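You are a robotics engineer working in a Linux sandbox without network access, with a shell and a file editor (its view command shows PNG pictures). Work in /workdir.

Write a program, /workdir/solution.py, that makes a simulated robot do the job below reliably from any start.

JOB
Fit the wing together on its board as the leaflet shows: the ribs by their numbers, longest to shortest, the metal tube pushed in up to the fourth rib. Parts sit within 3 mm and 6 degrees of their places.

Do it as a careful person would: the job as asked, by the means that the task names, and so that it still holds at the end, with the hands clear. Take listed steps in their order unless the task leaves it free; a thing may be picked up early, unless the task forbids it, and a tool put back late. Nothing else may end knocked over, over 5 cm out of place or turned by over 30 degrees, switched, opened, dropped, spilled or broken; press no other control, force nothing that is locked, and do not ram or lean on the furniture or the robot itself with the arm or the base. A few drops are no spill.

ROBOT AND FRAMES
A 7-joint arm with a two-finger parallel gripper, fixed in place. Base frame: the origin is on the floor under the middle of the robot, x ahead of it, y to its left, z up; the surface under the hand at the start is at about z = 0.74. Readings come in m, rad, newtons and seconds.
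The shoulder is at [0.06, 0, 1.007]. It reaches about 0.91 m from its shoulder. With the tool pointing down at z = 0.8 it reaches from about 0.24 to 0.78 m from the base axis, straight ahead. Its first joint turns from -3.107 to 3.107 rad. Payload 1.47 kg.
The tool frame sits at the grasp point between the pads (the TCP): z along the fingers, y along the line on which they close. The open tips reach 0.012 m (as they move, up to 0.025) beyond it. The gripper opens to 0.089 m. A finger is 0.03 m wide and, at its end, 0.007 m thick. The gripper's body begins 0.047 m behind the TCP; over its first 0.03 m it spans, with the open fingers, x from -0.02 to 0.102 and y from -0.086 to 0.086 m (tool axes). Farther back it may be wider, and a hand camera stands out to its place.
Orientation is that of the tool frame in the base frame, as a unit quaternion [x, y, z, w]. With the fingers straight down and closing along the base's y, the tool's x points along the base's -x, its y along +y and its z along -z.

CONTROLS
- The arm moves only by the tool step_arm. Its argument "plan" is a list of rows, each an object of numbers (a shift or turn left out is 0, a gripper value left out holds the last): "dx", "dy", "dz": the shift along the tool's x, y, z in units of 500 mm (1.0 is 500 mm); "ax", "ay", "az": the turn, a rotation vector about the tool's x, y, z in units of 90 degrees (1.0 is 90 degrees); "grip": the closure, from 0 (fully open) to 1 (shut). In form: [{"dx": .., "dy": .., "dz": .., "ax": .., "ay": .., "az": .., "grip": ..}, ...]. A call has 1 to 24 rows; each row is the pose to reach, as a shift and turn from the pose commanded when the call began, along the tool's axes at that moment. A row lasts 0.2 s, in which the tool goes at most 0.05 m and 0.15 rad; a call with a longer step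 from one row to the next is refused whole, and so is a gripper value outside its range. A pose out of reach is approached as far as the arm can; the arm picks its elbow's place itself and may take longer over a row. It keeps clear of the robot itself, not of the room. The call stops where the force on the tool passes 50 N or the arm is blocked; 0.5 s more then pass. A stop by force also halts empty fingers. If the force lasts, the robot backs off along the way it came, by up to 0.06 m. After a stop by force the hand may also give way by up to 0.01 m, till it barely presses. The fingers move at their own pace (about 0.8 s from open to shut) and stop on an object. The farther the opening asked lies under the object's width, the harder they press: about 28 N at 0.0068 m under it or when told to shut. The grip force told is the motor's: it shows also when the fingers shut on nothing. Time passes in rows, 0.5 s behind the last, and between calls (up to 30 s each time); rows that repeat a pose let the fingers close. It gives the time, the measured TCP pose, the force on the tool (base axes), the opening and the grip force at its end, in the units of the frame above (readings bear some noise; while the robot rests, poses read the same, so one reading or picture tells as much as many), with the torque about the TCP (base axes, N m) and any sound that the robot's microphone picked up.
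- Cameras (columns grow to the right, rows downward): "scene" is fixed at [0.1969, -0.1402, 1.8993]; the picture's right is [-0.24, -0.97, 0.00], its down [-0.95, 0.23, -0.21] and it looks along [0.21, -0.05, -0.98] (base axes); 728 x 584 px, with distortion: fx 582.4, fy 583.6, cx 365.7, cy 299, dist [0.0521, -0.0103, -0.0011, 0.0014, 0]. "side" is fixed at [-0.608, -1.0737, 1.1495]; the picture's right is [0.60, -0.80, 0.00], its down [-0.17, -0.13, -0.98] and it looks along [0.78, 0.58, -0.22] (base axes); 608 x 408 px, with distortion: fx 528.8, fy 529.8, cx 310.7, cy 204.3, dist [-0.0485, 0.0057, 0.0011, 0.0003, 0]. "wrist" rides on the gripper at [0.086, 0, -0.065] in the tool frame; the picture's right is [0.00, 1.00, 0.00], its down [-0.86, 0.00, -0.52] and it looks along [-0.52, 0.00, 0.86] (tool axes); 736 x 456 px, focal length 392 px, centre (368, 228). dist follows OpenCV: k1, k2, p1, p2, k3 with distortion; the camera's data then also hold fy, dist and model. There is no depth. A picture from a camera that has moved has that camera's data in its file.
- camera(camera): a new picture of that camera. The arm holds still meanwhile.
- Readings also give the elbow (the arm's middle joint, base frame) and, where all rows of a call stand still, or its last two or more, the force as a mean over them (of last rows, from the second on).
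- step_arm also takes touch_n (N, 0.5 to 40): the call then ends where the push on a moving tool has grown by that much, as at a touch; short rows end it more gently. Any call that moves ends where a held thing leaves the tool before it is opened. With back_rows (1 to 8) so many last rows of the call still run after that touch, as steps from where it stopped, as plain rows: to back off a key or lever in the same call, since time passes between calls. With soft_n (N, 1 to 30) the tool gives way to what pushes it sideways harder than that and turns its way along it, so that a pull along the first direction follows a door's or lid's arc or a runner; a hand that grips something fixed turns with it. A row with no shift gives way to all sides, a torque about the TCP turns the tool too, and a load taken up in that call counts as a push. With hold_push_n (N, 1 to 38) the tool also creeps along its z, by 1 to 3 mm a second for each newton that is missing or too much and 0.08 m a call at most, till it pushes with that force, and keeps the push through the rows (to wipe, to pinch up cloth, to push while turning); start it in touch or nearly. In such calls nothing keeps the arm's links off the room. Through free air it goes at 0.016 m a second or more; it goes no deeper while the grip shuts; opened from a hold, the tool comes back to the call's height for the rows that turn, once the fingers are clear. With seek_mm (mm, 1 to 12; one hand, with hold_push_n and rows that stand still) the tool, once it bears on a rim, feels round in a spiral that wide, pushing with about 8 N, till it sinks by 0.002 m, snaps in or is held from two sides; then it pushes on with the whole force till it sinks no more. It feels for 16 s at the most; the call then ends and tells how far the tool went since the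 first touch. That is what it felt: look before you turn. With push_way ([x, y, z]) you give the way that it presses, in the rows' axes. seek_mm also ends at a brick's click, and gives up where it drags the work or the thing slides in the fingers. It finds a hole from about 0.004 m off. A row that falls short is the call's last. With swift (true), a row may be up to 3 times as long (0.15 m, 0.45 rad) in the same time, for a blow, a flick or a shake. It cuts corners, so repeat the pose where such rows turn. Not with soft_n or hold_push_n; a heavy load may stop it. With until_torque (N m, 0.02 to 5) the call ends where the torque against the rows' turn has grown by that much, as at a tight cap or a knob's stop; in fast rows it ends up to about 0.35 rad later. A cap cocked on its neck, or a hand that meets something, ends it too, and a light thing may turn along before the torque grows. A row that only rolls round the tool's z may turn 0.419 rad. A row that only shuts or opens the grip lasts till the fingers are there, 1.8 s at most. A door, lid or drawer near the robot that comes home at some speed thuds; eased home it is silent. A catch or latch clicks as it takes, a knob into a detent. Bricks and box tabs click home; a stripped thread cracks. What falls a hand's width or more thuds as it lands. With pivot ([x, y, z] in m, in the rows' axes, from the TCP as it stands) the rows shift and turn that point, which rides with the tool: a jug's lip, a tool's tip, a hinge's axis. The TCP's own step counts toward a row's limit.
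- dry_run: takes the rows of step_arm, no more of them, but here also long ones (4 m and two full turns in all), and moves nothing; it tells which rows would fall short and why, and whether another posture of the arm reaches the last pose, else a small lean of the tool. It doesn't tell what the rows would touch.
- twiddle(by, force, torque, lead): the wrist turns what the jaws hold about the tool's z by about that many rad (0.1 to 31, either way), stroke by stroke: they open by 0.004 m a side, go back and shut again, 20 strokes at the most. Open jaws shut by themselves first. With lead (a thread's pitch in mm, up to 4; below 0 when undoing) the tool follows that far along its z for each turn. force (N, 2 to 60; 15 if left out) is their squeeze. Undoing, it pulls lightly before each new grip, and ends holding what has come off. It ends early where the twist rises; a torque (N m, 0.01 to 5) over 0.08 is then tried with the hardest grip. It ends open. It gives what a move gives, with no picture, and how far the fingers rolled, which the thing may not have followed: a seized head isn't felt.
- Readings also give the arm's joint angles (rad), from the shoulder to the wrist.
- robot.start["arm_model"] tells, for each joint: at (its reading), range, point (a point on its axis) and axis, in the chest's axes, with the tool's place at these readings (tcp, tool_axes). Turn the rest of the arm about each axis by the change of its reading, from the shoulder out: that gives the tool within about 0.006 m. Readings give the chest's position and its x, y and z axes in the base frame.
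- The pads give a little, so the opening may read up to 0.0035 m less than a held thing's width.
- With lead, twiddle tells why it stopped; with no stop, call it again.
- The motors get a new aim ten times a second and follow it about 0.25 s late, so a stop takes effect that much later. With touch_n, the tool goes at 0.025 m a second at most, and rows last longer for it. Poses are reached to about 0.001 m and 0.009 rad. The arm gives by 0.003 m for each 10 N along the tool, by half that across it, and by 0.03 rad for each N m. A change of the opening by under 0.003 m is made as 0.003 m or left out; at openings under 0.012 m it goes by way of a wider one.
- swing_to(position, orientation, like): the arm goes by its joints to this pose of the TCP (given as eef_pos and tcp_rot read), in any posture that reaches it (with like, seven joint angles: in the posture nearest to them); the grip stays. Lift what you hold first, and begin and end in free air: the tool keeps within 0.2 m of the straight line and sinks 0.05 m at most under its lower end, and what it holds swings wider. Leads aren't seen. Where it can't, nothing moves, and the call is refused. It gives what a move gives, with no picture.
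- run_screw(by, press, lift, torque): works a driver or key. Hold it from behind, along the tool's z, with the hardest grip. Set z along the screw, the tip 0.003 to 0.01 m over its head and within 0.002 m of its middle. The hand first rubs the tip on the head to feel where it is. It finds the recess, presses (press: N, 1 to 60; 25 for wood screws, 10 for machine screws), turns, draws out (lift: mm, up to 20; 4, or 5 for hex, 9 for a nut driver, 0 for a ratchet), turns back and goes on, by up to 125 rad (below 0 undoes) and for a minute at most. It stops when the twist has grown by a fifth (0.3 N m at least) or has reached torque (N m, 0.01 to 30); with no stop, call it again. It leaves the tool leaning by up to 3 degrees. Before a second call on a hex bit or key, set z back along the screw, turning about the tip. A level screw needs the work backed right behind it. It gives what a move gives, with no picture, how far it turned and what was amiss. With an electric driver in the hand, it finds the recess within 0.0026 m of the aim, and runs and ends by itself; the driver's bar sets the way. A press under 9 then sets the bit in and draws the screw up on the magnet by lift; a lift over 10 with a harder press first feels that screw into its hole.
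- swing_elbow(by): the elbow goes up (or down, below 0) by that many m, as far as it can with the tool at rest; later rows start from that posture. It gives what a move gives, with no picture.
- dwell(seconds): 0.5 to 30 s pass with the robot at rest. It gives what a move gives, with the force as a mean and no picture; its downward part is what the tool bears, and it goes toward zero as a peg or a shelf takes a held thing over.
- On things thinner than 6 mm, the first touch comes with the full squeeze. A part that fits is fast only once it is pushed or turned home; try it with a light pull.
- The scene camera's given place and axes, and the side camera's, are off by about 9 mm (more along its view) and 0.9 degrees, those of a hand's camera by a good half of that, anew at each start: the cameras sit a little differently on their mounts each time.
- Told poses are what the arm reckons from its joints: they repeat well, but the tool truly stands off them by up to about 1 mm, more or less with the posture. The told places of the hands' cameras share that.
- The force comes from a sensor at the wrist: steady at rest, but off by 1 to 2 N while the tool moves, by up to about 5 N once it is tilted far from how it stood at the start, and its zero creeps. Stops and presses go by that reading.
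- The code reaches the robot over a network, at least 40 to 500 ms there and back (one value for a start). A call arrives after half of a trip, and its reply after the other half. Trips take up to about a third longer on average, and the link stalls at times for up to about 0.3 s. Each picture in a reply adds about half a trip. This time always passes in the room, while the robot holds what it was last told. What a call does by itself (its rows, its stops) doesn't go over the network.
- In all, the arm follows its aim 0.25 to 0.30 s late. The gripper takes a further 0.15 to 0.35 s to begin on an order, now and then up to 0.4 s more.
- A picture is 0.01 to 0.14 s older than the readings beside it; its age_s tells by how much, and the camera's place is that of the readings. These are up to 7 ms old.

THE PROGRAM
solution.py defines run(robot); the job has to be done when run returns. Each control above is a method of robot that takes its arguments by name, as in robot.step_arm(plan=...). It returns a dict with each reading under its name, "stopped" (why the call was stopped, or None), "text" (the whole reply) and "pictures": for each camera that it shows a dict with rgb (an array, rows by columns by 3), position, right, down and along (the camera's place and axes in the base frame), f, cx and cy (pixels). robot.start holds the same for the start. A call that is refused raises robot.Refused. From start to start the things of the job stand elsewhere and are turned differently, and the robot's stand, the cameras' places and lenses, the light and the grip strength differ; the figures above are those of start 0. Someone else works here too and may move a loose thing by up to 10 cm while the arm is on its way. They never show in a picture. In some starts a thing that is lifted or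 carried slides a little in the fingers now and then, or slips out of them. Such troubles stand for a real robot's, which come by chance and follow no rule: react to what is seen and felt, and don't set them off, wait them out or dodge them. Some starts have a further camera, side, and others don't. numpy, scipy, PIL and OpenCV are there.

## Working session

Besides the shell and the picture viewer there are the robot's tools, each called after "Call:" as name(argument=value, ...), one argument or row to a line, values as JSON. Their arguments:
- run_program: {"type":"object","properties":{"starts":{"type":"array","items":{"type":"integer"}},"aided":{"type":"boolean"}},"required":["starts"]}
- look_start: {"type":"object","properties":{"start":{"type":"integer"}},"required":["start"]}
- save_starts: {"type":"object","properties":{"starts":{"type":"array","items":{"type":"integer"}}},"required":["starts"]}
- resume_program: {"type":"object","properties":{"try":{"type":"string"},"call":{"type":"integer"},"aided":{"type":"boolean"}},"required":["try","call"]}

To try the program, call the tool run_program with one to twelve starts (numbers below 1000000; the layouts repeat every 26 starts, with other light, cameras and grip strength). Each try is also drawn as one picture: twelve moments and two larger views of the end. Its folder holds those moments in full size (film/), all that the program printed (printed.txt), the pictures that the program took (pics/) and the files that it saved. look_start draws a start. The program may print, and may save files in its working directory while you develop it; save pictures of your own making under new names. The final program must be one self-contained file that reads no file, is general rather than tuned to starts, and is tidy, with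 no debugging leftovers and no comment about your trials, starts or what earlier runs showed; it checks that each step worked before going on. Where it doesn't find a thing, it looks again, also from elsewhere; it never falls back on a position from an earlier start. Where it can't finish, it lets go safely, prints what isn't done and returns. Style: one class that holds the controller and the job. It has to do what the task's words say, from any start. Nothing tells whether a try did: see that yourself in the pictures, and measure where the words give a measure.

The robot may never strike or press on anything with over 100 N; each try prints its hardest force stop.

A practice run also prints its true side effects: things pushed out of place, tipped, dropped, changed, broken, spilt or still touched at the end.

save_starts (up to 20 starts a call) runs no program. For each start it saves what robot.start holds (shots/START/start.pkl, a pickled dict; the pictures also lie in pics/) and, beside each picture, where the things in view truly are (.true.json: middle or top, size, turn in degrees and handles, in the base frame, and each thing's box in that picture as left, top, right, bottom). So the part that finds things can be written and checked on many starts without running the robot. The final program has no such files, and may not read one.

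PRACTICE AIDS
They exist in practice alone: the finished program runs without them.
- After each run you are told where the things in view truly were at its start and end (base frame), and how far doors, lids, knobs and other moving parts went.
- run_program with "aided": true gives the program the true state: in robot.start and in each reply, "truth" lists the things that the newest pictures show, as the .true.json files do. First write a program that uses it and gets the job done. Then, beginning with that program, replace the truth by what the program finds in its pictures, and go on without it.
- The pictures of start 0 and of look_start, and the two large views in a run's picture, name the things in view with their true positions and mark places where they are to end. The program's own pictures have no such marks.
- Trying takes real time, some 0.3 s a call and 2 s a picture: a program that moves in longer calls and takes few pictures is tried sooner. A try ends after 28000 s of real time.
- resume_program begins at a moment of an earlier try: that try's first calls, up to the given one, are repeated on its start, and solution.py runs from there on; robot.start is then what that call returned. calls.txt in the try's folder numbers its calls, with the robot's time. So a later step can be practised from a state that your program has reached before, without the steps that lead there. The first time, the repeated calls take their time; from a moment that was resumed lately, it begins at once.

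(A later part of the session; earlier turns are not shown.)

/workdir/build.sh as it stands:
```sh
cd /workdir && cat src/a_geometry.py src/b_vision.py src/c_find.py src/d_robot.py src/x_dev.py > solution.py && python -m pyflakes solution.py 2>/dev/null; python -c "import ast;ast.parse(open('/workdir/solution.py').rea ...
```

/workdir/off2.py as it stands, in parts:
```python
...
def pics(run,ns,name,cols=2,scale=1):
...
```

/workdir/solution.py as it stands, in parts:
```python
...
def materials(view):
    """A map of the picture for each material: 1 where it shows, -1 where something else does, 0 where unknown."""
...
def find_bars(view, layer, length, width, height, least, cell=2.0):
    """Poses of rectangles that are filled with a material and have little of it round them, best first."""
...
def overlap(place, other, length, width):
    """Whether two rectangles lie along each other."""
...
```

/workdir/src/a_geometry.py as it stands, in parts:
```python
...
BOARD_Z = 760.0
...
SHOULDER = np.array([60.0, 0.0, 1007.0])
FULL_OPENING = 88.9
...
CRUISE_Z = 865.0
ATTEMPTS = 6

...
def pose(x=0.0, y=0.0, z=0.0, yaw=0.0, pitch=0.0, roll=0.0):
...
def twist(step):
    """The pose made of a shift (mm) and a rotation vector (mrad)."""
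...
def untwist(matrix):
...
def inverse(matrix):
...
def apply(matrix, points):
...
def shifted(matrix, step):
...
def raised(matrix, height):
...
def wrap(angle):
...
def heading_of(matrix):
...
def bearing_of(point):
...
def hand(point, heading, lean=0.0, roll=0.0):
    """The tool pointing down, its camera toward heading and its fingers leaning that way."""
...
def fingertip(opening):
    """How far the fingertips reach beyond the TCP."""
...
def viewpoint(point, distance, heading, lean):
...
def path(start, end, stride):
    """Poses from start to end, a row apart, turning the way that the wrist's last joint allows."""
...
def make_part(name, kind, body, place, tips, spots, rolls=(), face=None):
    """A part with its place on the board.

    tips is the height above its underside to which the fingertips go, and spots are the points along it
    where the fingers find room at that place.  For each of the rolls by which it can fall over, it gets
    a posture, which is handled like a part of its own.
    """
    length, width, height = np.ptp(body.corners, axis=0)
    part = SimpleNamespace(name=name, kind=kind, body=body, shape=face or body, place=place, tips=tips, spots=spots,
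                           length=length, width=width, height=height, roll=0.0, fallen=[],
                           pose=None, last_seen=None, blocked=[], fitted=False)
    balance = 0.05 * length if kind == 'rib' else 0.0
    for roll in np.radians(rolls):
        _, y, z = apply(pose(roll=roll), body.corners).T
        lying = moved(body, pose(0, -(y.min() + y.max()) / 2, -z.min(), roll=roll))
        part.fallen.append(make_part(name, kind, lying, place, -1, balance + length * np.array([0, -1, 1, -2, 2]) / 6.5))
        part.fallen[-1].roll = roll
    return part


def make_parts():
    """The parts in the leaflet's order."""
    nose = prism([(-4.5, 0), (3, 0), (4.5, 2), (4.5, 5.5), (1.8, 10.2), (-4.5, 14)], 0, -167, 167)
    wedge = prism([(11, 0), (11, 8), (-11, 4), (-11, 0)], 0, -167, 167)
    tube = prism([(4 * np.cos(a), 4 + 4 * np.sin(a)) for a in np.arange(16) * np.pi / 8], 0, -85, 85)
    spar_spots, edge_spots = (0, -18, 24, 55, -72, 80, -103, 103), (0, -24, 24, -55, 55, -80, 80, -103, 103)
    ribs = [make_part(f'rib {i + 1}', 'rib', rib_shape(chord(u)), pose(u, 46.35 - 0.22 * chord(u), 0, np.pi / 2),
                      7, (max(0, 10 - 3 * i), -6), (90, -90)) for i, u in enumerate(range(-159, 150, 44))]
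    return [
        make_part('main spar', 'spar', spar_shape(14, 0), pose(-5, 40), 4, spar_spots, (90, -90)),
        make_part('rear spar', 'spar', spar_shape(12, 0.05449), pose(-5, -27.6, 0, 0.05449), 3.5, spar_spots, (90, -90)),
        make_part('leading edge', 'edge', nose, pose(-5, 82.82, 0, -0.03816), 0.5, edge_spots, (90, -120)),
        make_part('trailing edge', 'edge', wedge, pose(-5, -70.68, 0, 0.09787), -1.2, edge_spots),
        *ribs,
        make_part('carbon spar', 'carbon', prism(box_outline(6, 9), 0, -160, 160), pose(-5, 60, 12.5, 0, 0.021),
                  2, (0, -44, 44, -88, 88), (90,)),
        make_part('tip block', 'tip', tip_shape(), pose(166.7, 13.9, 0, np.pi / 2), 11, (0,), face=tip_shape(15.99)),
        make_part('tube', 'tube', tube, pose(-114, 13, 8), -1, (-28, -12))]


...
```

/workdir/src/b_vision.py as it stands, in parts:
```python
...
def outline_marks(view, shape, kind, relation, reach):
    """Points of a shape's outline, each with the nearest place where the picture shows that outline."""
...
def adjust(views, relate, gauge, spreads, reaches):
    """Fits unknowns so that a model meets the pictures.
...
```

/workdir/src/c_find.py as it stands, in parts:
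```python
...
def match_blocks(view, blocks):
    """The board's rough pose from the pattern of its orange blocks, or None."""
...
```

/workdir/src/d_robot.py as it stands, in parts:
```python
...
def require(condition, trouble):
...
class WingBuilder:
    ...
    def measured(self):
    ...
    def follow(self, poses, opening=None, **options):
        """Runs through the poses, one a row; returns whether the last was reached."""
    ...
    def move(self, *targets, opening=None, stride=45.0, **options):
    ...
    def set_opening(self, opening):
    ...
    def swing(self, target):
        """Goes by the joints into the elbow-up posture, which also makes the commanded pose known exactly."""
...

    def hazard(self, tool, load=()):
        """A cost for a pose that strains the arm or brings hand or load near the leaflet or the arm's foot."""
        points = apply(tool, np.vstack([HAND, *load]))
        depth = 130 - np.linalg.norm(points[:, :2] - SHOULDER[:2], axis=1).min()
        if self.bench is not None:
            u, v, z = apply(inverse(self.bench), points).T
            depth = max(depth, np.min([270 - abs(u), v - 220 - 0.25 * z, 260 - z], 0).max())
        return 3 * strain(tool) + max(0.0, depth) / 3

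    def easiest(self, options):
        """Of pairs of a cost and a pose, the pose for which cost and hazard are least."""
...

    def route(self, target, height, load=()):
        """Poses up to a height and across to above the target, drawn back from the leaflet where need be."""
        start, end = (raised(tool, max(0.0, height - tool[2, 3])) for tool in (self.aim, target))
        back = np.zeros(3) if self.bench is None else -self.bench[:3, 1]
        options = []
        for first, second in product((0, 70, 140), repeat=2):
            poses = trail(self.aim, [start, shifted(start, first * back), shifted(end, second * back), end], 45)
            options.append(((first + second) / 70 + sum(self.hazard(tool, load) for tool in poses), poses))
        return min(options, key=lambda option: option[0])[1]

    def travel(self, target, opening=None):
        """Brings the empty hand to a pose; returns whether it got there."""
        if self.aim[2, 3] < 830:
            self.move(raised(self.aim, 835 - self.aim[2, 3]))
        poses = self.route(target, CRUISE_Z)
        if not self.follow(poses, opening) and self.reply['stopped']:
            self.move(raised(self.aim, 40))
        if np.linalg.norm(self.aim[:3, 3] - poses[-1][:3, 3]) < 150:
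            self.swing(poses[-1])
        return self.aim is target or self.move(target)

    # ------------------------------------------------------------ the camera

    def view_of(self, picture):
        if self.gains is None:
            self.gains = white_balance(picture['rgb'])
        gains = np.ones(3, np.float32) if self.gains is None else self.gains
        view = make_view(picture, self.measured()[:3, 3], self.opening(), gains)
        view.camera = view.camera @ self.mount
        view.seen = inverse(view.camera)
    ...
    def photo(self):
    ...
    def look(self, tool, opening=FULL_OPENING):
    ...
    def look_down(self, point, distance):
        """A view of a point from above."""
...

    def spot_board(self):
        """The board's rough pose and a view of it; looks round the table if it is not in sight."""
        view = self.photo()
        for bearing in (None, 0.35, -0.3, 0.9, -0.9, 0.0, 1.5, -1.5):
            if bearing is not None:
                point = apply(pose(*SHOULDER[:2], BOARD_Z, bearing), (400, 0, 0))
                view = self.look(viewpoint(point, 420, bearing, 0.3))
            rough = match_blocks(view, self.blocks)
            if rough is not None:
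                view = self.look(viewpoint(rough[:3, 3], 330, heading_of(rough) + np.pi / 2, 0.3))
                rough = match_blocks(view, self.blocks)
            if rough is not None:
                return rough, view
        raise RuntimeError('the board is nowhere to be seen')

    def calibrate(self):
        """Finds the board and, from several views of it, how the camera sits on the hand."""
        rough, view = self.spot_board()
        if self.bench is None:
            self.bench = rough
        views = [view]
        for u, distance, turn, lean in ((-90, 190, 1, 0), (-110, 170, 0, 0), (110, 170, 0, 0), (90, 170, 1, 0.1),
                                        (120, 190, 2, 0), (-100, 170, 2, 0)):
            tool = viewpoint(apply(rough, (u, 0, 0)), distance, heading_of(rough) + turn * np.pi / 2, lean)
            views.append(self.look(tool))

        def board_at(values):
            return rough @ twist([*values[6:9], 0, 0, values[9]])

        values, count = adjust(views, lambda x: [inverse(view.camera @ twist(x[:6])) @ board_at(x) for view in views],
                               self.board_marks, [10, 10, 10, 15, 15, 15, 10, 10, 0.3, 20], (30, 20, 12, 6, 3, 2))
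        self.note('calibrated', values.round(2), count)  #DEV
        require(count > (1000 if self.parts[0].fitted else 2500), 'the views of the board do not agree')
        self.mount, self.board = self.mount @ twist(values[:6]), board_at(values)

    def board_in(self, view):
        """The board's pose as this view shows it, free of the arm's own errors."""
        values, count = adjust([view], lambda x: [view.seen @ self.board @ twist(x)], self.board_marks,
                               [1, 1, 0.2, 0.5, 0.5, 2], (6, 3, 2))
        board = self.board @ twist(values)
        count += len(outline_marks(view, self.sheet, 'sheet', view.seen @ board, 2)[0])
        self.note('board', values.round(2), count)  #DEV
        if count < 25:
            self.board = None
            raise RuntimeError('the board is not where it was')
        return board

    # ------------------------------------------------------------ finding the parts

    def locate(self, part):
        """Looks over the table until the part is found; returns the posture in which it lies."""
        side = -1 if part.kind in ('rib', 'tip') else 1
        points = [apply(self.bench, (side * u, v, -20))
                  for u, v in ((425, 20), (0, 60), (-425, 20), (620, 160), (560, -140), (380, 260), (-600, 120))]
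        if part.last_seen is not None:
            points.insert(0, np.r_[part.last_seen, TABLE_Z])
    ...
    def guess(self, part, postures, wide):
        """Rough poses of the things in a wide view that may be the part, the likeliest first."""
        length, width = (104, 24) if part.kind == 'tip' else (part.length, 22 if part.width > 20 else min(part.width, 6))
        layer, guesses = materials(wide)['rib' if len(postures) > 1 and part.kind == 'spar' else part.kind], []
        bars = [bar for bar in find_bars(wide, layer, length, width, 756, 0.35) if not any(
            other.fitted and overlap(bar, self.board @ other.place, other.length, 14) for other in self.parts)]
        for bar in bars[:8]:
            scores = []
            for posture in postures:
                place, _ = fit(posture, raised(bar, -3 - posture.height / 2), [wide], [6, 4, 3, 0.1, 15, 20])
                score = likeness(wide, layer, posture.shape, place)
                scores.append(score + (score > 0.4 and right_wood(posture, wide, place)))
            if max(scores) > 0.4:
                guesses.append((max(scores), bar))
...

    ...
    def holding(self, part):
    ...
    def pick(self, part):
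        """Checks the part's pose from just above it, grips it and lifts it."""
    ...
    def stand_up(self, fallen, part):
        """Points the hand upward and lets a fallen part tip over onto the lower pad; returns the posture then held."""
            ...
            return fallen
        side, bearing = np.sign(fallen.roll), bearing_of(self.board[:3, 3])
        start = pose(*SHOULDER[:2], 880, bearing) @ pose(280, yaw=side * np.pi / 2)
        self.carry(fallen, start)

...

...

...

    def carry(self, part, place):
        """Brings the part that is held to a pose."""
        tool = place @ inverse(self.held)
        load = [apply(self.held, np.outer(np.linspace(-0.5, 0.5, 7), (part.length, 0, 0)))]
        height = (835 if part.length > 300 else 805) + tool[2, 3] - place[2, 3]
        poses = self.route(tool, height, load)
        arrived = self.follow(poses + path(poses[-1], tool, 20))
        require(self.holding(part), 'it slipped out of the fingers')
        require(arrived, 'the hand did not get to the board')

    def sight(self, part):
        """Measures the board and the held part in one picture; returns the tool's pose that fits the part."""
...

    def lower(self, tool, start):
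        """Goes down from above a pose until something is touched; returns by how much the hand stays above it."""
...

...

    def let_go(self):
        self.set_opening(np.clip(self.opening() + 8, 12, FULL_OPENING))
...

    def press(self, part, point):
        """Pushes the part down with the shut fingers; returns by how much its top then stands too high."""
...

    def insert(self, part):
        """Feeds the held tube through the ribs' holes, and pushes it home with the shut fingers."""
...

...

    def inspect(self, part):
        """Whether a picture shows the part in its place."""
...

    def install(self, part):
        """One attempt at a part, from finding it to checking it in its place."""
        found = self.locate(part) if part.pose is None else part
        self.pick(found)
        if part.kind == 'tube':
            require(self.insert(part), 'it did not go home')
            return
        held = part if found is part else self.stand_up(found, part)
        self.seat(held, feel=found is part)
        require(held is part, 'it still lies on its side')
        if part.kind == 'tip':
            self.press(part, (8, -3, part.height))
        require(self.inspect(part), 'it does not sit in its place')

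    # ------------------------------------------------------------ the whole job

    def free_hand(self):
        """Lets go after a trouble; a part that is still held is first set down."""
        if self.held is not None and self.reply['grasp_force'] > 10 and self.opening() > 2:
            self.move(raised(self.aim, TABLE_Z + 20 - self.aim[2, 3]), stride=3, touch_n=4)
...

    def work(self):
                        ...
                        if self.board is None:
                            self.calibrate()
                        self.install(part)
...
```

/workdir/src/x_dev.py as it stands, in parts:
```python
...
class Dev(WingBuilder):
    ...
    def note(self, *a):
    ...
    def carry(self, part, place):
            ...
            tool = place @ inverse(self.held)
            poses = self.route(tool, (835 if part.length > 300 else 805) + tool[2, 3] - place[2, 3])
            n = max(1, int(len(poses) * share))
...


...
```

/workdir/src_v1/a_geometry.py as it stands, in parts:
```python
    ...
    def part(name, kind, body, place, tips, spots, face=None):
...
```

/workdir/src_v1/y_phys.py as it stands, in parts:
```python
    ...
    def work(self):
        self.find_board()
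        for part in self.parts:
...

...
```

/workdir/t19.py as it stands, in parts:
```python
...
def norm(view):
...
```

```bash
cd /workdir; python - <<'E'
from off2 import *
pics('017_start22',[37,39,40,41,42,54],'a')
E
for r in 017_start22:316:326 017_start22:67:74 017_start23:388:397 012_start6:68:77 012_start5:68:81; do IFS=: read a b c <<< "$r"; echo $r; python lg.py $a $b $c v | cut -c1-230; done
```

```text
017_start22:316:326
[316] hover [-0. 0.3 0. 0. 0. 2.7] 155 0.89 p36
 ~316.9 at [734. -2.7 802. ] h46 e[-0.7 0.3 0.1 6. -4. -0.1] F[0.2, 0.3, -1.2] o31.6 g0.1
 ~319.8 at [734. -2.7 774. ] h46 e[0.5 0. 0.1 -0.8 1.8 -0.1] F[0.6, 0.3, -0.2] o31.6 g0.1 {5}
 ~321.3 at [734. -2.7 774. ] h46 e[0.4 0.1 0.1 -0.8 1.8 -0.1] F[0.6, 0.2, 0.0] o22.0 g28.1
 ~322.7 at [734. -2.7 804. ] h46 e[0.1 -0. -0.5 -0.8 1.8 -0.1] F[0.3, 0.3, -0.2] o22.0 g27.6
 ~325.0 at [334.3 233. 807.4] h-39 e[198.1 -30. -51.2 -0.5 7.3 -644.4] F[0.2, 0.3, -0.2] o0.0 g22.9 STOP 9: the held thing left the tool; the commanded pose is now the measured one
[325] TROUBLE trailing edge it slipped out of the fingers p36
017_start22:67:74
[67] hover [-0. -0.2 0. 0. 0. -0.7] 178 0.94 p11
 ~68.0 at [625.2 146.2 795.3] h47 e[-0.4 -0.4 -0.3 3.7 1.6 1.9] F[0.0, 0.0, 0.1] o14.0 g0.1
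 ~70.1 at [625.2 146.2 767.3] h47 e[-0.2 -0.3 0.3 1.8 0.8 1.9] F[0.1, 0.2, 0.1] o14.0 g0.0 {5}
 ~71.3 at [625.2 146.2 767.3] h47 e[-0.2 -0.3 0.1 1.8 0.8 1.9] F[0.2, 0.3, 0.2] o4.1 g25.6
 ~72.8 at [625.2 146.2 797.3] h47 e[0.4 -0. -0.1 1.8 0.8 1.9] F[-0.2, 0.2, -0.2] o0.0 g10.6
[73] TROUBLE main spar it slipped out of the fingers p11
 ~74.0 at [625.2 146.2 797.3] h47 e[0.4 -0. -0.1 1.8 0.8 1.9] F[-0.1, 0.2, 0.0] o12.0 g0.1
017_start23:388:397
[388] hover [0.5 0.1 0.3 -0. 0. 0.1] 78 0.34 p41
 ~390.2 at [203.3 543.6 803.9] h37 e[-0.5 -0.2 0.2 -3.8 -1.3 1.6] F[-0.1, 0.0, 0.0] o13.6 g0.0
 ~392.4 at [203.3 543.6 775.9] h37 e[-0.1 -0.3 -0. -3.8 -1.3 1.6] F[-0.3, -0.3, 0.3] o13.6 g0.0 {5}
 ~394.1 at [203.3 543.6 775.9] h37 e[-0.1 -0.3 -0.3 -3.8 -1.3 1.6] F[-0.3, -0.2, 0.1] o4.0 g26.0
 ~395.7 at [203.3 543.6 805.9] h37 e[-0. -0. -0. -3.8 -1.3 1.6] F[-0.1, -0.3, 0.0] o0.0 g13.8
[396] TROUBLE rib 4 it slipped out of the fingers p41
012_start6:68:77
 ~68.7 at [495.7 -250. 837.7] h-2 e[0.1 -0.3 -0.4 -2. -2. -2.3] F[0.0, -0.2, -0.4] o13.9 g0.1
[70] hover [-0. 0.1 0. -0. 0. 0.6] 155 0.51 p10
 ~70.9 at [499. -249.9 808.3] h-2 e[0.4 0.9 -0.3 -2. -2. 0.4] F[0.3, -0.1, 0.0] o13.9 g0.1
 ~73.0 at [499. -249.9 780.3] h-2 e[0.2 -0.3 0.4 -2.1 -4. -1.6] F[0.3, -0.4, 0.2] o13.9 g0.1 {5}
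 ~74.4 at [499. -249.9 780.3] h-2 e[0.1 -0.3 0.5 -2.1 -4. -1.6] F[0.2, -0.3, 0.1] o4.0 g25.7
 ~75.8 at [499. -249.9 810.3] h-2 e[-0.3 0.1 -0.2 -2. -2. -1.6] F[-0.1, -0.1, -0.4] o0.0 g15.7
[76] TROUBLE main spar it slipped out of the fingers p10
012_start5:68:81
 ~68.0 at [683.5 150.6 865. ] h48 e[0.1 -0.1 0.1 2.6 -1. -0.4] F[-0.4, 0.1, -0.4] o13.6 g0.1 swing
 ~69.7 at [683.5 150.6 837.9] h48 e[0.7 0.3 -0.6 0.8 -1.8 -0.4] F[-0.3, 0.5, 0.2] o13.6 g0.1
[71] hover [0. 0.1 -0. -0. 0. 0. ] 157 0.49 p10
 ~72.2 at [685.7 153.2 808.4] h48 e[0.5 0.4 -0.5 2.6 -1. -0.3] F[0.2, 0.0, -0.6] o13.6 g0.0
 ~74.3 at [685.7 153.2 780.4] h48 e[0.3 0. -0.4 0.8 -1.8 -0.3] F[-0.3, 0.1, -0.1] o13.6 g0.0 {5}
 ~76.5 at [685.7 153.2 780.4] h48 e[0.3 0. -0.6 0.8 -1.8 -0.3] F[-0.2, 0.0, -0.2] o4.1 g25.8
 ~78.0 at [685.7 153.2 810.4] h48 e[0.1 -0.2 -0.3 0.8 -1.8 -0.3] F[0.2, 0.1, -0.5] o4.1 g24.9
 ~80.0 at [502.4 367.7 813.2] h-45 e[191. 14.6 -51.3 3.7 2. -1105.1] F[0.0, 0.4, -0.1] o0.0 g22.9 heard: thud | STOP 6: the held thing left the tool; the commanded pose is now the measured one
[80] TROUBLE main spar it slipped out of the fingers p10
```

View /workdir/v/a.png

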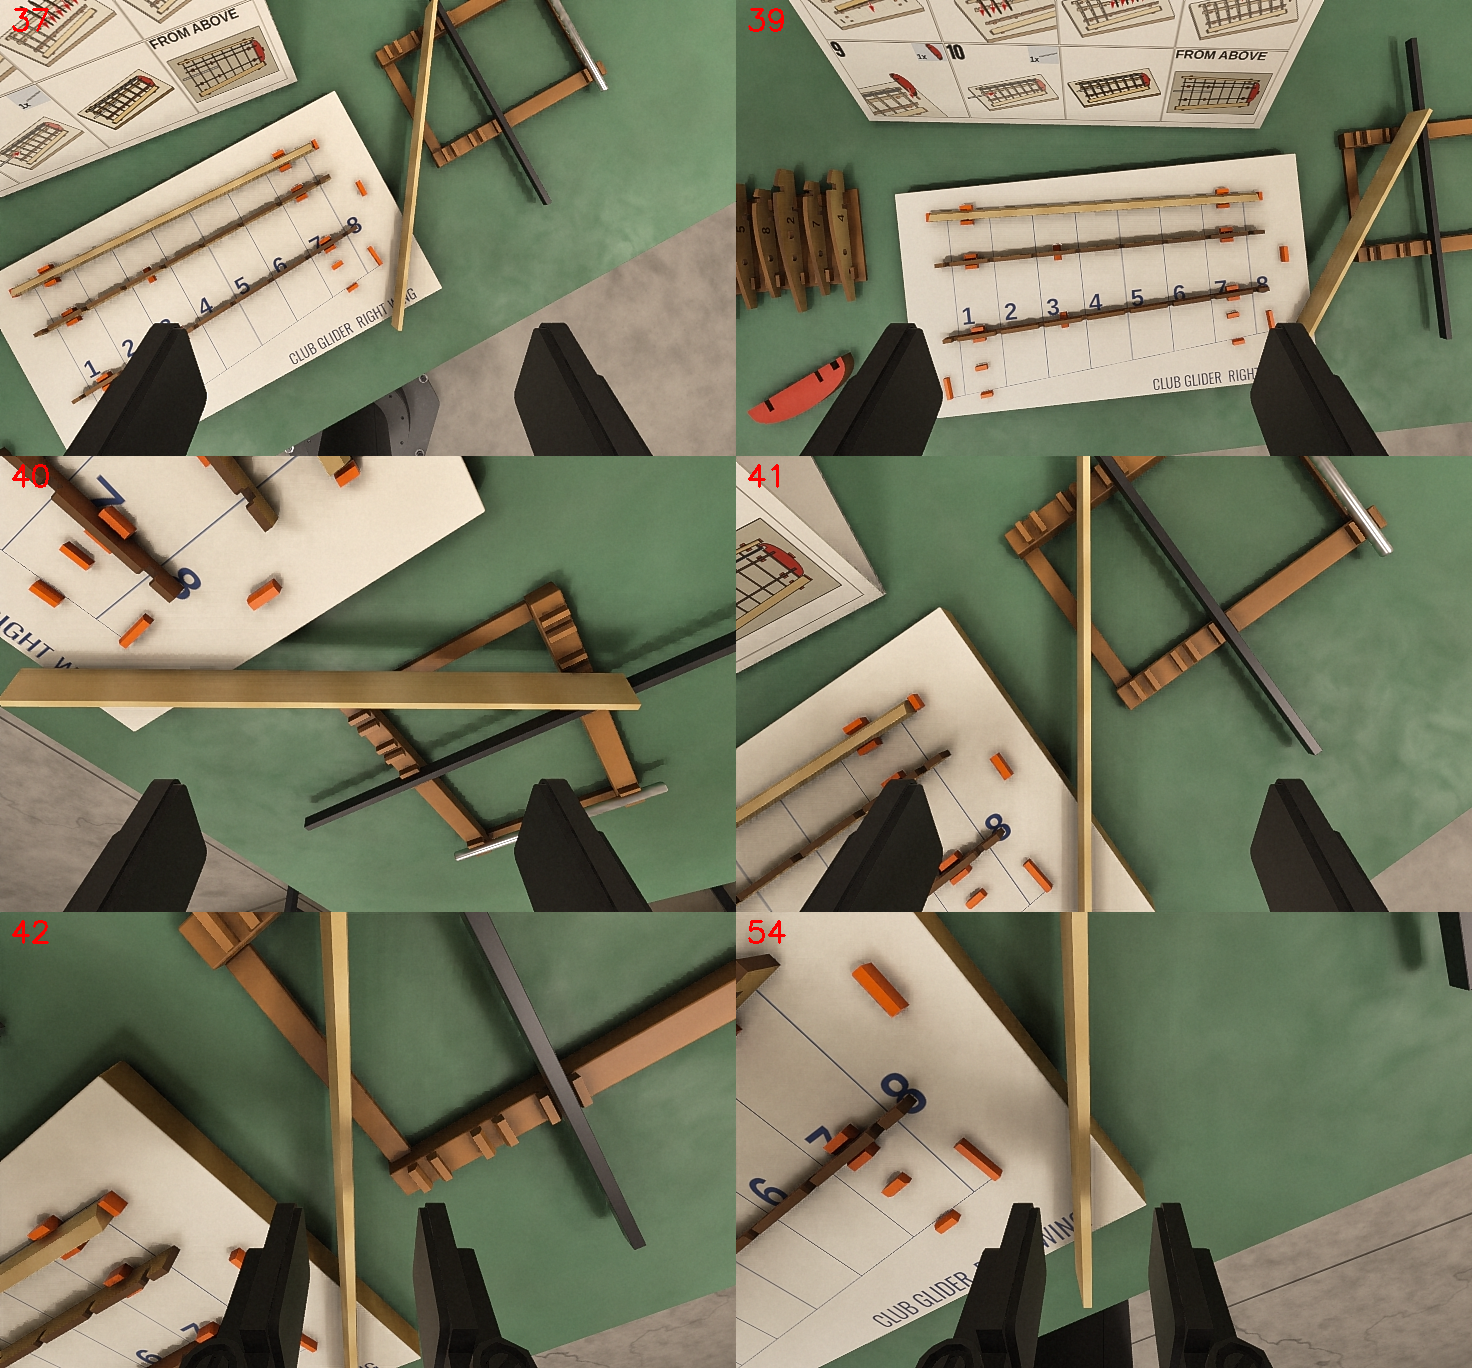

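```bash
cd /workdir; ls shots/25 shots/25/pics runs/006_start25 runs/006_start25/pics | head -60; python - <<'E'
import cv2,glob,numpy as np
ims=[]
for f in sorted(glob.glob('/workdir/shots/25/pics/*.png')+glob.glob('/workdir/shots/40/pics/*.png')+glob.glob('/workdir/runs/006_start25/film/*')[:2]):
    a=cv2.imread(f).astype(np.float32); b=cv2.GaussianBlur(a,(0,0),6)
    print(f[9:],a.shape,a.mean((0,1)).round(1),a.std().round(1),b.std().round(2))
    b=cv2.resize(((b-b.mean())/b.std()*50+128).clip(0,255).astype(np.uint8),(368,228)); ims.append(b)
while len(ims)%4: ims.append(ims[0]*0)
cv2.imwrite('/workdir/v/a.png',np.vstack([np.hstack(ims[i:i+4]) for i in range(0,len(ims),4)]))
E
```

```text
runs/006_start25:
calls.txt
film
film.png
pics
printed.txt
solution.py

runs/006_start25/pics:
000_scene.json
000_scene.png
000_side.json
000_side.png
000_wrist.json
000_wrist.png
001_wrist.json
001_wrist.png
002_scene.json
002_scene.png
004_wrist.json
004_wrist.png
005_scene.json
005_scene.png
008_wrist.json
008_wrist.png
009_scene.json
009_scene.png
012_wrist.json
012_wrist.png
013_scene.json
013_scene.png
017_wrist.json
017_wrist.png
018_scene.json
018_scene.png

shots/25:
pics
start.pkl

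shots/25/pics:
000_scene.json
000_scene.png
000_scene.true.json
000_side.json
000_side.png
000_side.true.json
000_wrist.json
000_wrist.png
000_wrist.true.json
runs/006_start25/film/01_0s.png (400, 640, 3) [4.7 4.7 4.7] 2.5 2.41
runs/006_start25/film/05_14s.png (400, 640, 3) [4.7 4.7 4.7] 2.5 2.41
shots/25/pics/000_scene.png (584, 728, 3) [6.6 6.  5.9] 1.3 0.37
shots/25/pics/000_side.png (408, 608, 3) [8.  7.8 7.5] 1.1 0.53
shots/25/pics/000_wrist.png (456, 736, 3) [6.4 6.4 6.6] 2.1 0.32
shots/40/pics/000_scene.png (584, 728, 3) [5.3 5.2 5. ] 0.9 0.28
shots/40/pics/000_side.png (408, 608, 3) [6.4 6.8 7.5] 0.9 0.48
shots/40/pics/000_wrist.png (456, 736, 3) [6.2 6.2 6.2] 1.0 0.29
```

View /workdir/v/a.png

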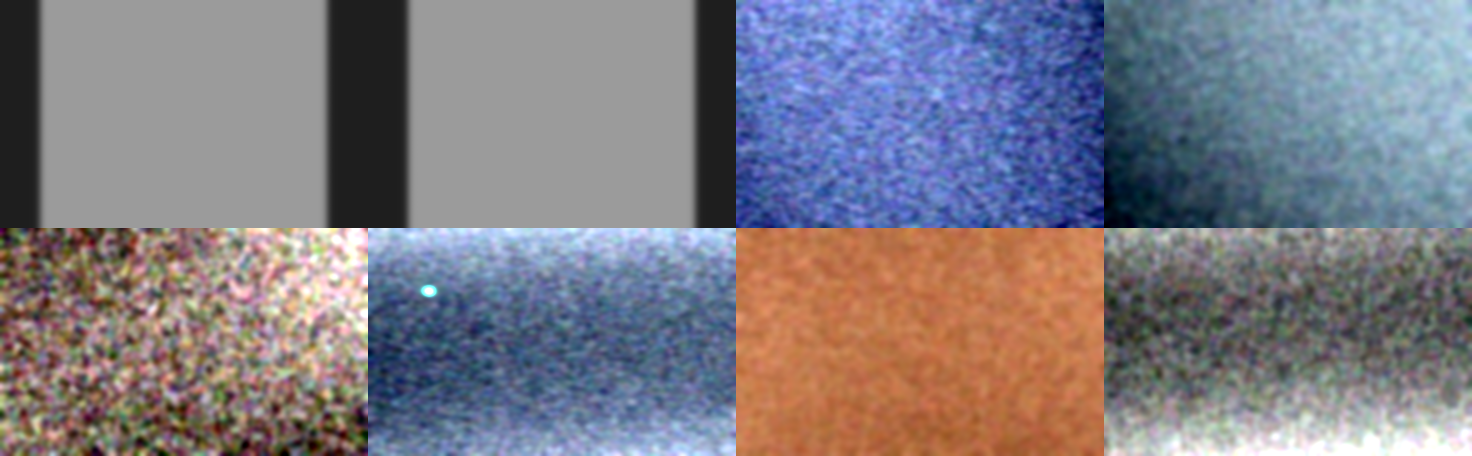

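```bash
cd /workdir; python - <<'E'
import cv2,numpy as np
ims=[cv2.resize(cv2.imread(f'shots/{s}/pics/000_scene.png'),(364,292),interpolation=cv2.INTER_AREA) for s in list(range(1,21))]
cv2.imwrite('v/a.png',np.vstack([np.hstack(ims[i:i+5]) for i in range(0,20,5)]))
E
```

```text
(no output)
```

View /workdir/v/a.png

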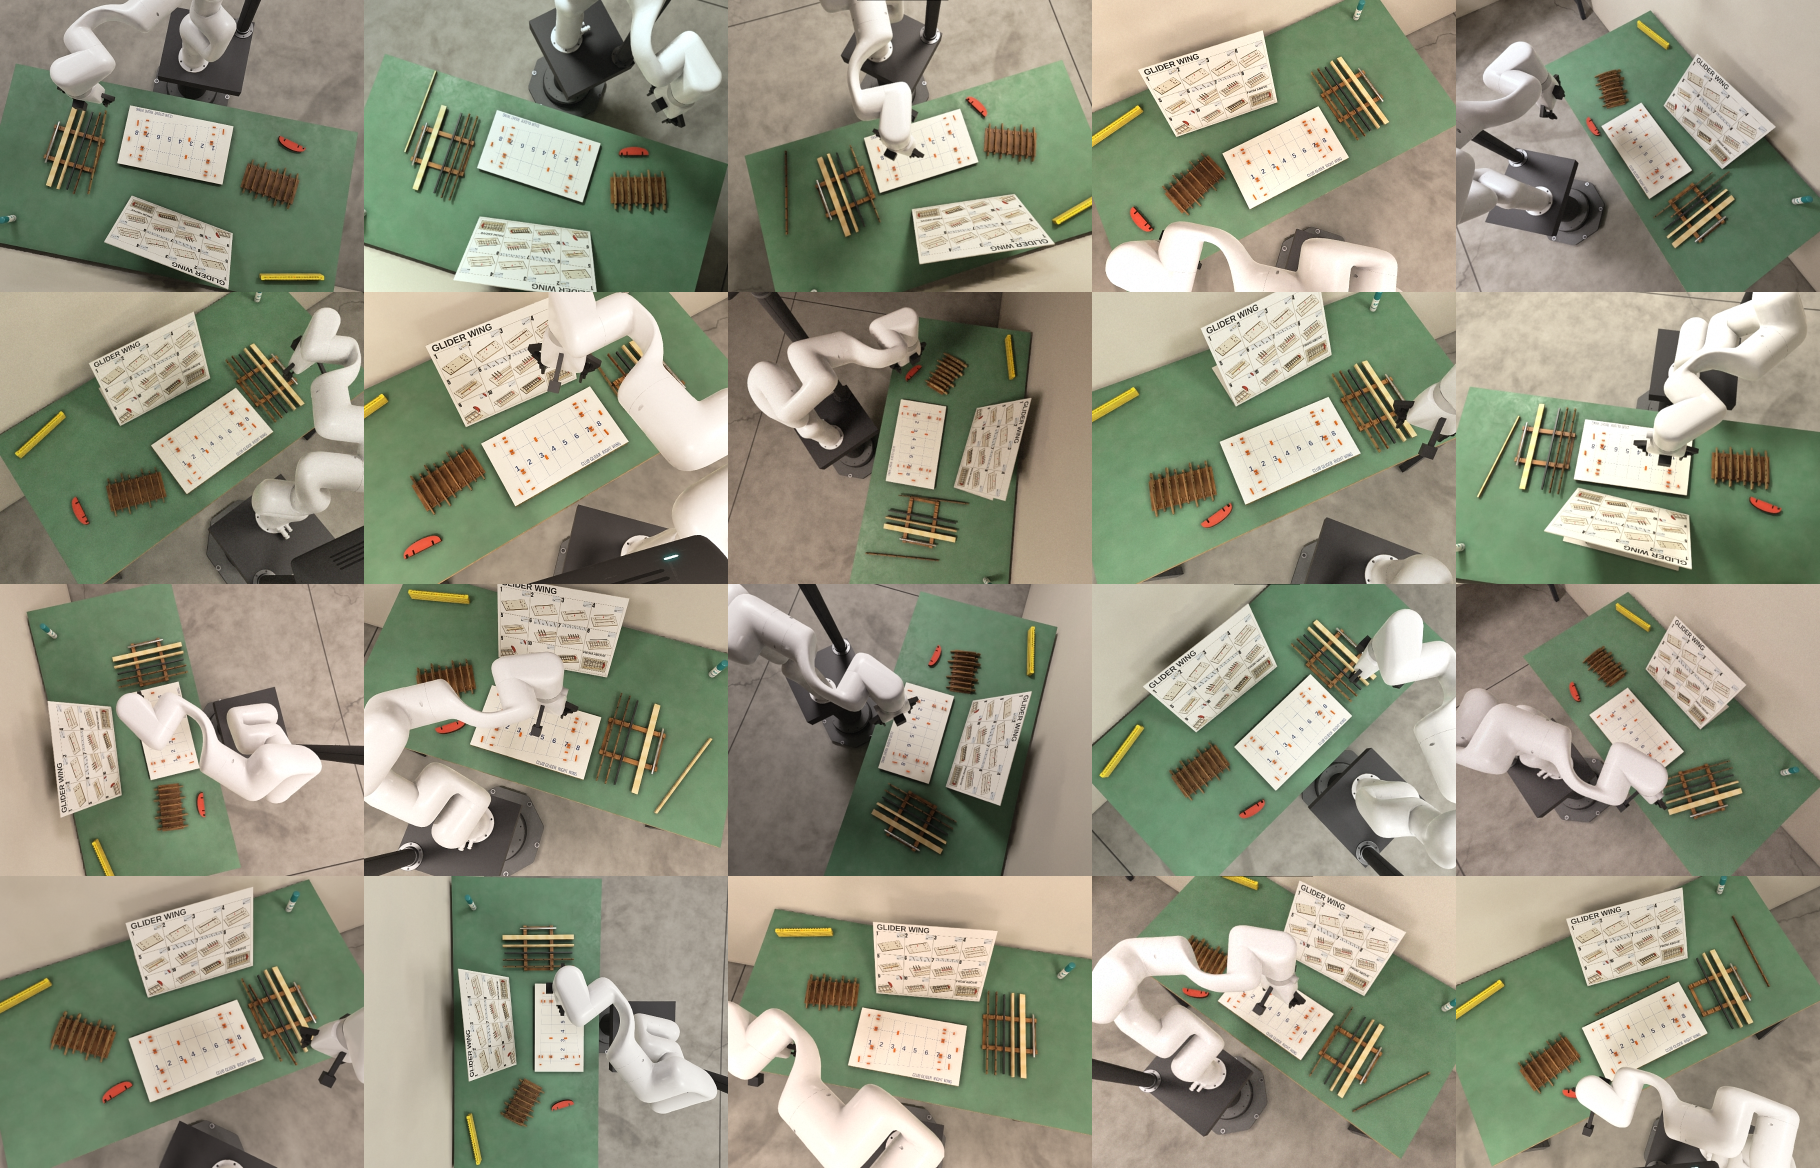

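```bash
cd /workdir; cp -r src src_v2; python - <<'E'
p='src/d_robot.py'; s=open(p).read()
def sub(a,b,n=1):
    global s
    assert s.count(a)>=1,a
    s=s.replace(a,b) if n==0 else s.replace(a,b,n)
def block(start,end,new):
    global s
    a=s.index(start); b=s.index(end,a); s=s[:a]+new+s[b:]

sub('''    def hazard(self''','''    def unwind(self):
        """Takes up the elbow-up posture in the free air before the shoulder."""
        self.swing(pose(*SHOULDER[:2], 1030, bearing_of(self.aim[:3, 3])) @ hand((340, 0, 0), 0))

    def hazard(self''')
sub('''    def route(self, target, height, load=()):''','''    def route(self, target, height, load=(), stride=45):''')
sub("shifted(end, second * back), end], 45)\n            options.append(((first + second) / 70 + sum(self.hazard(tool, load) for tool in poses), poses))\n        return min(options, key=lambda option: option[0])[1]",
    "shifted(end, second * back), end], stride)\n            options.append(((first + second) / 70 + stride / 45 * sum(self.hazard(tool, load) for tool in poses), poses))\n        return min(options, key=lambda option: option[0])[1]")
block("    def travel(self","    # ------------------------------------------------------------ the camera",'''    def travel(self, target, opening=None):
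        """Brings the empty hand to a pose; returns whether it got there."""
        if self.aim[2, 3] < 830:
            self.move(raised(self.aim, 835 - self.aim[2, 3]))
        for _ in range(2):
            poses = self.route(target, CRUISE_Z)
            if not self.follow(poses, opening):
                self.move(raised(self.aim, 40))
            if np.linalg.norm(self.aim[:3, 3] - poses[-1][:3, 3]) < 150:
                self.swing(poses[-1])
                return self.aim is target or self.move(target)
            self.unwind()
        return False

''')
block("    def spot_board(self","    # ------------------------------------------------------------ finding the parts",'''    def spot_board(self):
        """The board's rough pose and a view of it; looks round the table if it is not in sight."""
        if self.bench is None:
            view = self.photo()
            self.unwind()
        else:
            view = self.look_down(self.bench[:3, 3], 400)
        for bearing in (None, 0.35, -0.3, 0.9, -0.9, 0.0, 1.5, -1.5):
            if bearing is not None:
                point = apply(pose(*SHOULDER[:2], BOARD_Z, bearing), (400, 0, 0))
                view = self.look(viewpoint(point, 420, bearing, 0.3))
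            rough = match_blocks(view, self.blocks)
            if rough is not None:
                view = self.look(viewpoint(rough[:3, 3], 330, heading_of(rough) + np.pi / 2, 0.3))
                rough = match_blocks(view, self.blocks)
            if rough is not None:
                return rough, view
        raise RuntimeError('the board is nowhere to be seen')

    def find_board(self):
        """Finds the board; the first time, more views of it also tell how the camera sits on the hand."""
        first = self.bench is None
        rough, view = self.spot_board()
        views = [view]
        stations = ((-90, 190, 1, 0), (90, 170, 1, 0.1), (-110, 170, 0, 0), (110, 170, 0, 0), (120, 190, 2, 0), (-100, 170, 2, 0))
        for u, distance, turn, lean in stations if first else stations[:2]:
            tool = viewpoint(apply(rough, (u, 0, 0)), distance, heading_of(rough) + turn * np.pi / 2, lean)
            require(self.travel(tool, FULL_OPENING), 'the hand does not get round the board')
            views.append(self.photo())

        def board_at(values):
            return rough @ twist([*values[6:9], 0, 0, values[9]])

        spreads = [10, 10, 10, 15, 15, 15] if first else [0.01] * 6
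        values, count = adjust(views, lambda x: [inverse(view.camera @ twist(x[:6])) @ board_at(x) for view in views],
                               self.board_marks, spreads + [10, 10, 0.3, 20], (30, 20, 12, 6, 3, 2))
        self.note('calibrated', values.round(2), count)  #DEV
        require(count > (2500 if first else 300), 'the views of the board do not agree')
        self.mount, self.board = self.mount @ twist(values[:6]), board_at(values)
        self.bench = self.board if first else self.bench

    def board_in(self, view):
        """The board's pose as this view shows it, free of the arm's own errors; the board slides easily."""
        values, count = adjust([view], lambda x: [view.seen @ self.board @ twist(x)], self.board_marks,
                               [1, 1, 0.2, 0.5, 0.5, 2], (6, 3, 2))
        board = self.board @ twist(values)
        count += len(outline_marks(view, self.sheet, 'sheet', view.seen @ board, 2)[0])
        self.note('board', values.round(2), count)  #DEV
        if count < 25:
            self.board = None
            raise RuntimeError('the board is not where it was')
        if count > 200:
            self.board = self.board @ twist(values * [1, 1, 0, 0, 0, 1])
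        return board

''')
sub("self.calibrate()","self.find_board()")
block("    def carry(self","    def sight(self",'''    def carry(self, part, place):
        """Brings the part that is held to a pose, gently and close over the work."""
        tool = place @ inverse(self.held)
        load = [apply(self.held, np.outer(np.linspace(-0.5, 0.5, 7), (part.length, 0, 0)))]
        height = BOARD_Z + (24 if part.kind in ('spar', 'edge') else 35) + tool[2, 3] - place[2, 3]
        poses = self.route(tool, height, load, 24)
        arrived = self.follow(poses + path(poses[-1], tool, 20))
        require(self.holding(part), 'it slipped out of the fingers')
        require(arrived, 'the hand did not get to the board')

''')
block("    def lower(self","    def let_go(self",'''    def lower(self, tool):
        """Goes down from above a pose until something is touched; returns by how much the hand stays above it."""
        self.move(raised(self.aim, max(0.0, tool[2, 3] + 17 - self.aim[2, 3])), raised(tool, 17), stride=10)
        self.move(raised(tool, -3), stride=1.5, touch_n=5)
        self.note('lowered', untwist(inverse(tool) @ self.measured()).round(1))  #DEV
        return self.measured()[2, 3] - tool[2, 3]

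    def seat(self, part, feel):
        """Sets the held part into its place; with feel, tries along its length where it stays high."""
        self.carry(part, raised(self.board @ part.place, 24))
        tool = self.sight(part)
        along = (self.board @ part.place)[:3, 0]
        enough = {'rib': 4.5, 'carbon': 6, 'tip': 12.5}.get(part.kind, 1.6 + max(0, -part.tips))
        heights = {}
        for shift in (0, 1.2, -1.2, 2.6, -2.6):
            heights[shift] = self.lower(shifted(tool, shift * along))
            require(self.holding(part), 'it slipped out of the fingers')
            if heights[shift] < enough or not feel:
                break
        else:
            self.lower(shifted(tool, min(heights, key=lambda shift: heights[shift] + 0.3 * abs(shift)) * along))
        self.let_go()

    def lay_down(self, fallen):
        """Sets a strip that stands on edge down aslant between the spars, so that it falls onto its underside."""
        side = np.sign(fallen.roll)
        place = self.board @ pose(-5, 12, 2, yaw=np.pi * (side > 0), roll=-0.5 * side)
        self.carry(fallen, raised(place, 24))
        self.lower(place @ inverse(self.held))
        self.set_opening(fallen.width + 12)
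        self.move(self.aim @ pose(z=-40), stride=5)
        self.held = None

''')
block("    def insert(self","    def inspect(self",'''    def thread(self, part):
        """Feeds the held tube through the ribs' holes as far as the fingers can go, slowly where it meets a rib."""
        def tool_at(back):
            return self.board @ part.place @ pose(-back, side, up + 0.4) @ inverse(self.held)

        last = 64 + inverse(self.held)[0, 3]
        legs = [(face + step, stride) for face in (132, 88, 44) for step, stride in ((4, 2.5), (-5, 0.5))]
        legs = [leg for leg in legs if leg[0] > last] + [(last, 0.7)]
        self.carry(part, self.board @ part.place @ pose(-140, 0, 15))
        for side, up in ((0, 0), (0, 1.4), (0, -1.4), (1.2, 0.7), (-1.2, 0.7), (1.2, -0.7), (-1.2, -0.7), (0, 2.8), (0, -2.8)):
            self.move(tool_at(140), stride=6)
            all(self.move(tool_at(back), stride=stride, touch_n=2) for back, stride in legs)
            self.note('poked', side, up, apply(inverse(self.board @ part.place), (self.measured() @ self.held)[:3, 3]).round(1))  #DEV
            require(self.holding(part), 'it slipped out of the fingers')
            if np.linalg.norm((self.measured() - tool_at(last))[:3, 3]) < 4:
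                return self.let_go()
            self.move(tool_at(140), stride=5)
        raise RuntimeError('it does not go through the holes')

    def push_home(self, part, force):
        """Pushes the tube in with the shut fingers; returns whether it comes to a stop where it should."""
        self.board_in(self.look_down((self.board @ part.place)[:3, 3], 240))
        end = self.board @ part.place @ pose(-part.length / 2 - 15, 0, -3)
        tool = self.easiest([(0.1 * abs(wrap(heading_of(end) + turn - heading_of(self.aim))),
                              end @ hand((0, 0, fingertip(0)), turn)) for turn in (0, np.pi)])
        along = end[:3, 0]
        self.travel(raised(shifted(tool, -62 * along), 30), 0)
        self.set_opening(0)
        self.move(shifted(tool, -62 * along), stride=4, touch_n=4)
        if self.move(shifted(tool, -4 * along), stride=2.5, touch_n=force):
            self.move(shifted(tool, 4 * along), stride=0.4, touch_n=force)
        short = (tool[:3, 3] - self.measured()[:3, 3]) @ along
        self.note('pushed', round(short, 1))  #DEV
        self.move(shifted(self.aim, -6 * along))
        self.move(raised(self.aim, 50), stride=12)
        return abs(short) < 2.2

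''')
block("    def install(self","    # ------------------------------------------------------------ the whole job",'''    def install(self, part):
        """One attempt at a part, from finding it to checking it in its place."""
        found = self.locate(part) if part.pose is None else part
        self.pick(found)
        if part.kind == 'tube':
            self.thread(part)
            require(any(self.push_home(part, force) for force in (2, 3, 5)), 'it did not go home')
            return
        if found is not part and part.name == 'trailing edge':
            self.lay_down(self.stand_up(found, part.fallen[0]) if found.width > 20 else found)
            raise RuntimeError('it had fallen over and is laid down again')
        held = self.stand_up(found, part) if found is not part and part.kind in ('spar', 'rib') else found
        self.seat(held, feel=found is part)
        require(held is part, 'it still lies on its side')
        if part.kind == 'tip':
            self.press(part, (8, -3, part.height))
        require(self.inspect(part), 'it does not sit in its place')

''')
sub("side, bearing = np.sign(fallen.roll), bearing_of(self.board[:3, 3])","side, bearing = np.sign(fallen.roll - part.roll), bearing_of(self.board[:3, 3])")
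open(p,'w').write(s)
p='src/a_geometry.py'; s=open(p).read()
sub("-1.2, edge_spots),","-1.2, edge_spots, (90, -90, 180)),")
sub("part.fallen.append(make_part(name, kind, lying, place, -1, balance + length * np.array([0, -1, 1, -2, 2]) / 6.5))",
    "tips = max(-1, np.ptp(z) - 20) if np.ptp(z) < 20 else 8 * (roll < 0) + 1\n        part.fallen.append(make_part(name, kind, lying, place, tips, balance + length * np.array([0, -1, 1, -2, 2]) / 6.5))")
sub("ATTEMPTS = 6","ATTEMPTS = 8")
open(p,'w').write(s)
E
grep -n "tips = max" -B3 -A3 src/a_geometry.py
```

```text
238-    for roll in np.radians(rolls):
239-        _, y, z = apply(pose(roll=roll), body.corners).T
240-        lying = moved(body, pose(0, -(y.min() + y.max()) / 2, -z.min(), roll=roll))
241:        tips = max(-1, np.ptp(z) - 20) if np.ptp(z) < 20 else 8 * (roll < 0) + 1
242-        part.fallen.append(make_part(name, kind, lying, place, tips, balance + length * np.array([0, -1, 1, -2, 2]) / 6.5))
243-        part.fallen[-1].roll = roll
244-    return part
```

```bash
cd /workdir; python - <<'E'
p='src/a_geometry.py'; s=open(p).read()
s=s.replace("tips = max(-1, np.ptp(z) - 20) if np.ptp(z) < 20 else 8 * (roll < 0) + 1\n        part.fallen.append(make_part(name, kind, lying, place, tips, balance + length * np.array([0, -1, 1, -2, 2]) / 6.5))",
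"spots = balance + length * np.array([0, -1, 1, -2, 2]) / 6.5\n        part.fallen.append(make_part(name, kind, lying, place, 8 if np.ptp(z) > 20 else -1, spots))")
s=s.replace("(90, -90, 180)","(90, -90, 170)")
open(p,'w').write(s)
p='src/d_robot.py'; s=open(p).read()
s=s.replace("pose(-5, 12, 2, yaw","pose(-5, 16, 2, yaw")
a=s.index("        length, width = (104, 24)"); b=s.index("        for bar in bars[:8]:")
s=s[:a]+'''        sizes = {(104, 24) if part.kind == 'tip' else (part.length, 22 if posture.width > 20 else min(posture.width, 6))
                 for posture in postures[:1 if part.kind == 'rib' else 4]}
        layer, bars, guesses = materials(wide)['rib' if len(postures) > 1 and part.kind == 'spar' else part.kind], [], []
        taken = [self.board @ other.place for other in self.parts if other.fitted and other.length > 300]
        for size in sorted(sizes, reverse=True):
            bars += [bar for bar in find_bars(wide, layer, *size, 756, 0.35)
                     if not any(overlap(bar, other, 334, 14) for other in taken + bars)]
'''+s[b:]
s=s.replace('''        taken = [self.board @ other.place for other in self.parts if other.fitted and other.length > 300]
''','''        taken = [(self.board @ other.place, other.length) for other in self.parts if other.fitted]
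''').replace('''            bars += [bar for bar in find_bars(wide, layer, *size, 756, 0.35)
                     if not any(overlap(bar, other, 334, 14) for other in taken + bars)]
''','''            bars += [bar for bar in find_bars(wide, layer, *size, 756, 0.35)
                     if not any(overlap(bar, *other, 14) for other in taken + [(other, size[0]) for other in bars])]
''')
open(p,'w').write(s)
p='src/x_dev.py'; s=open(p).read()
a=s.index("            poses = self.route(tool, (835"); b=s.index("            self.set_opening(0)")
s=s[:a]+'''            poses = self.route(tool, BOARD_Z + (24 if part.kind in ('spar', 'edge') else 35) + tool[2, 3] - place[2, 3], (), 24)
            n = max(1, int(len(poses) * share) - 2)
            self.follow(poses[:n])
            self.follow(poses[n:n + 3] or [self.aim], part.width + 14)
'''+s[b:]
open(p,'w').write(s)
E
sh build.sh; cat >> solution.py <<'E'
LIMIT = 7
DROPS = lambda rng: [f'rib {k}' for k in rng.choice(8, 2, replace=False) + 1]
E
```

```text
(no output)
```

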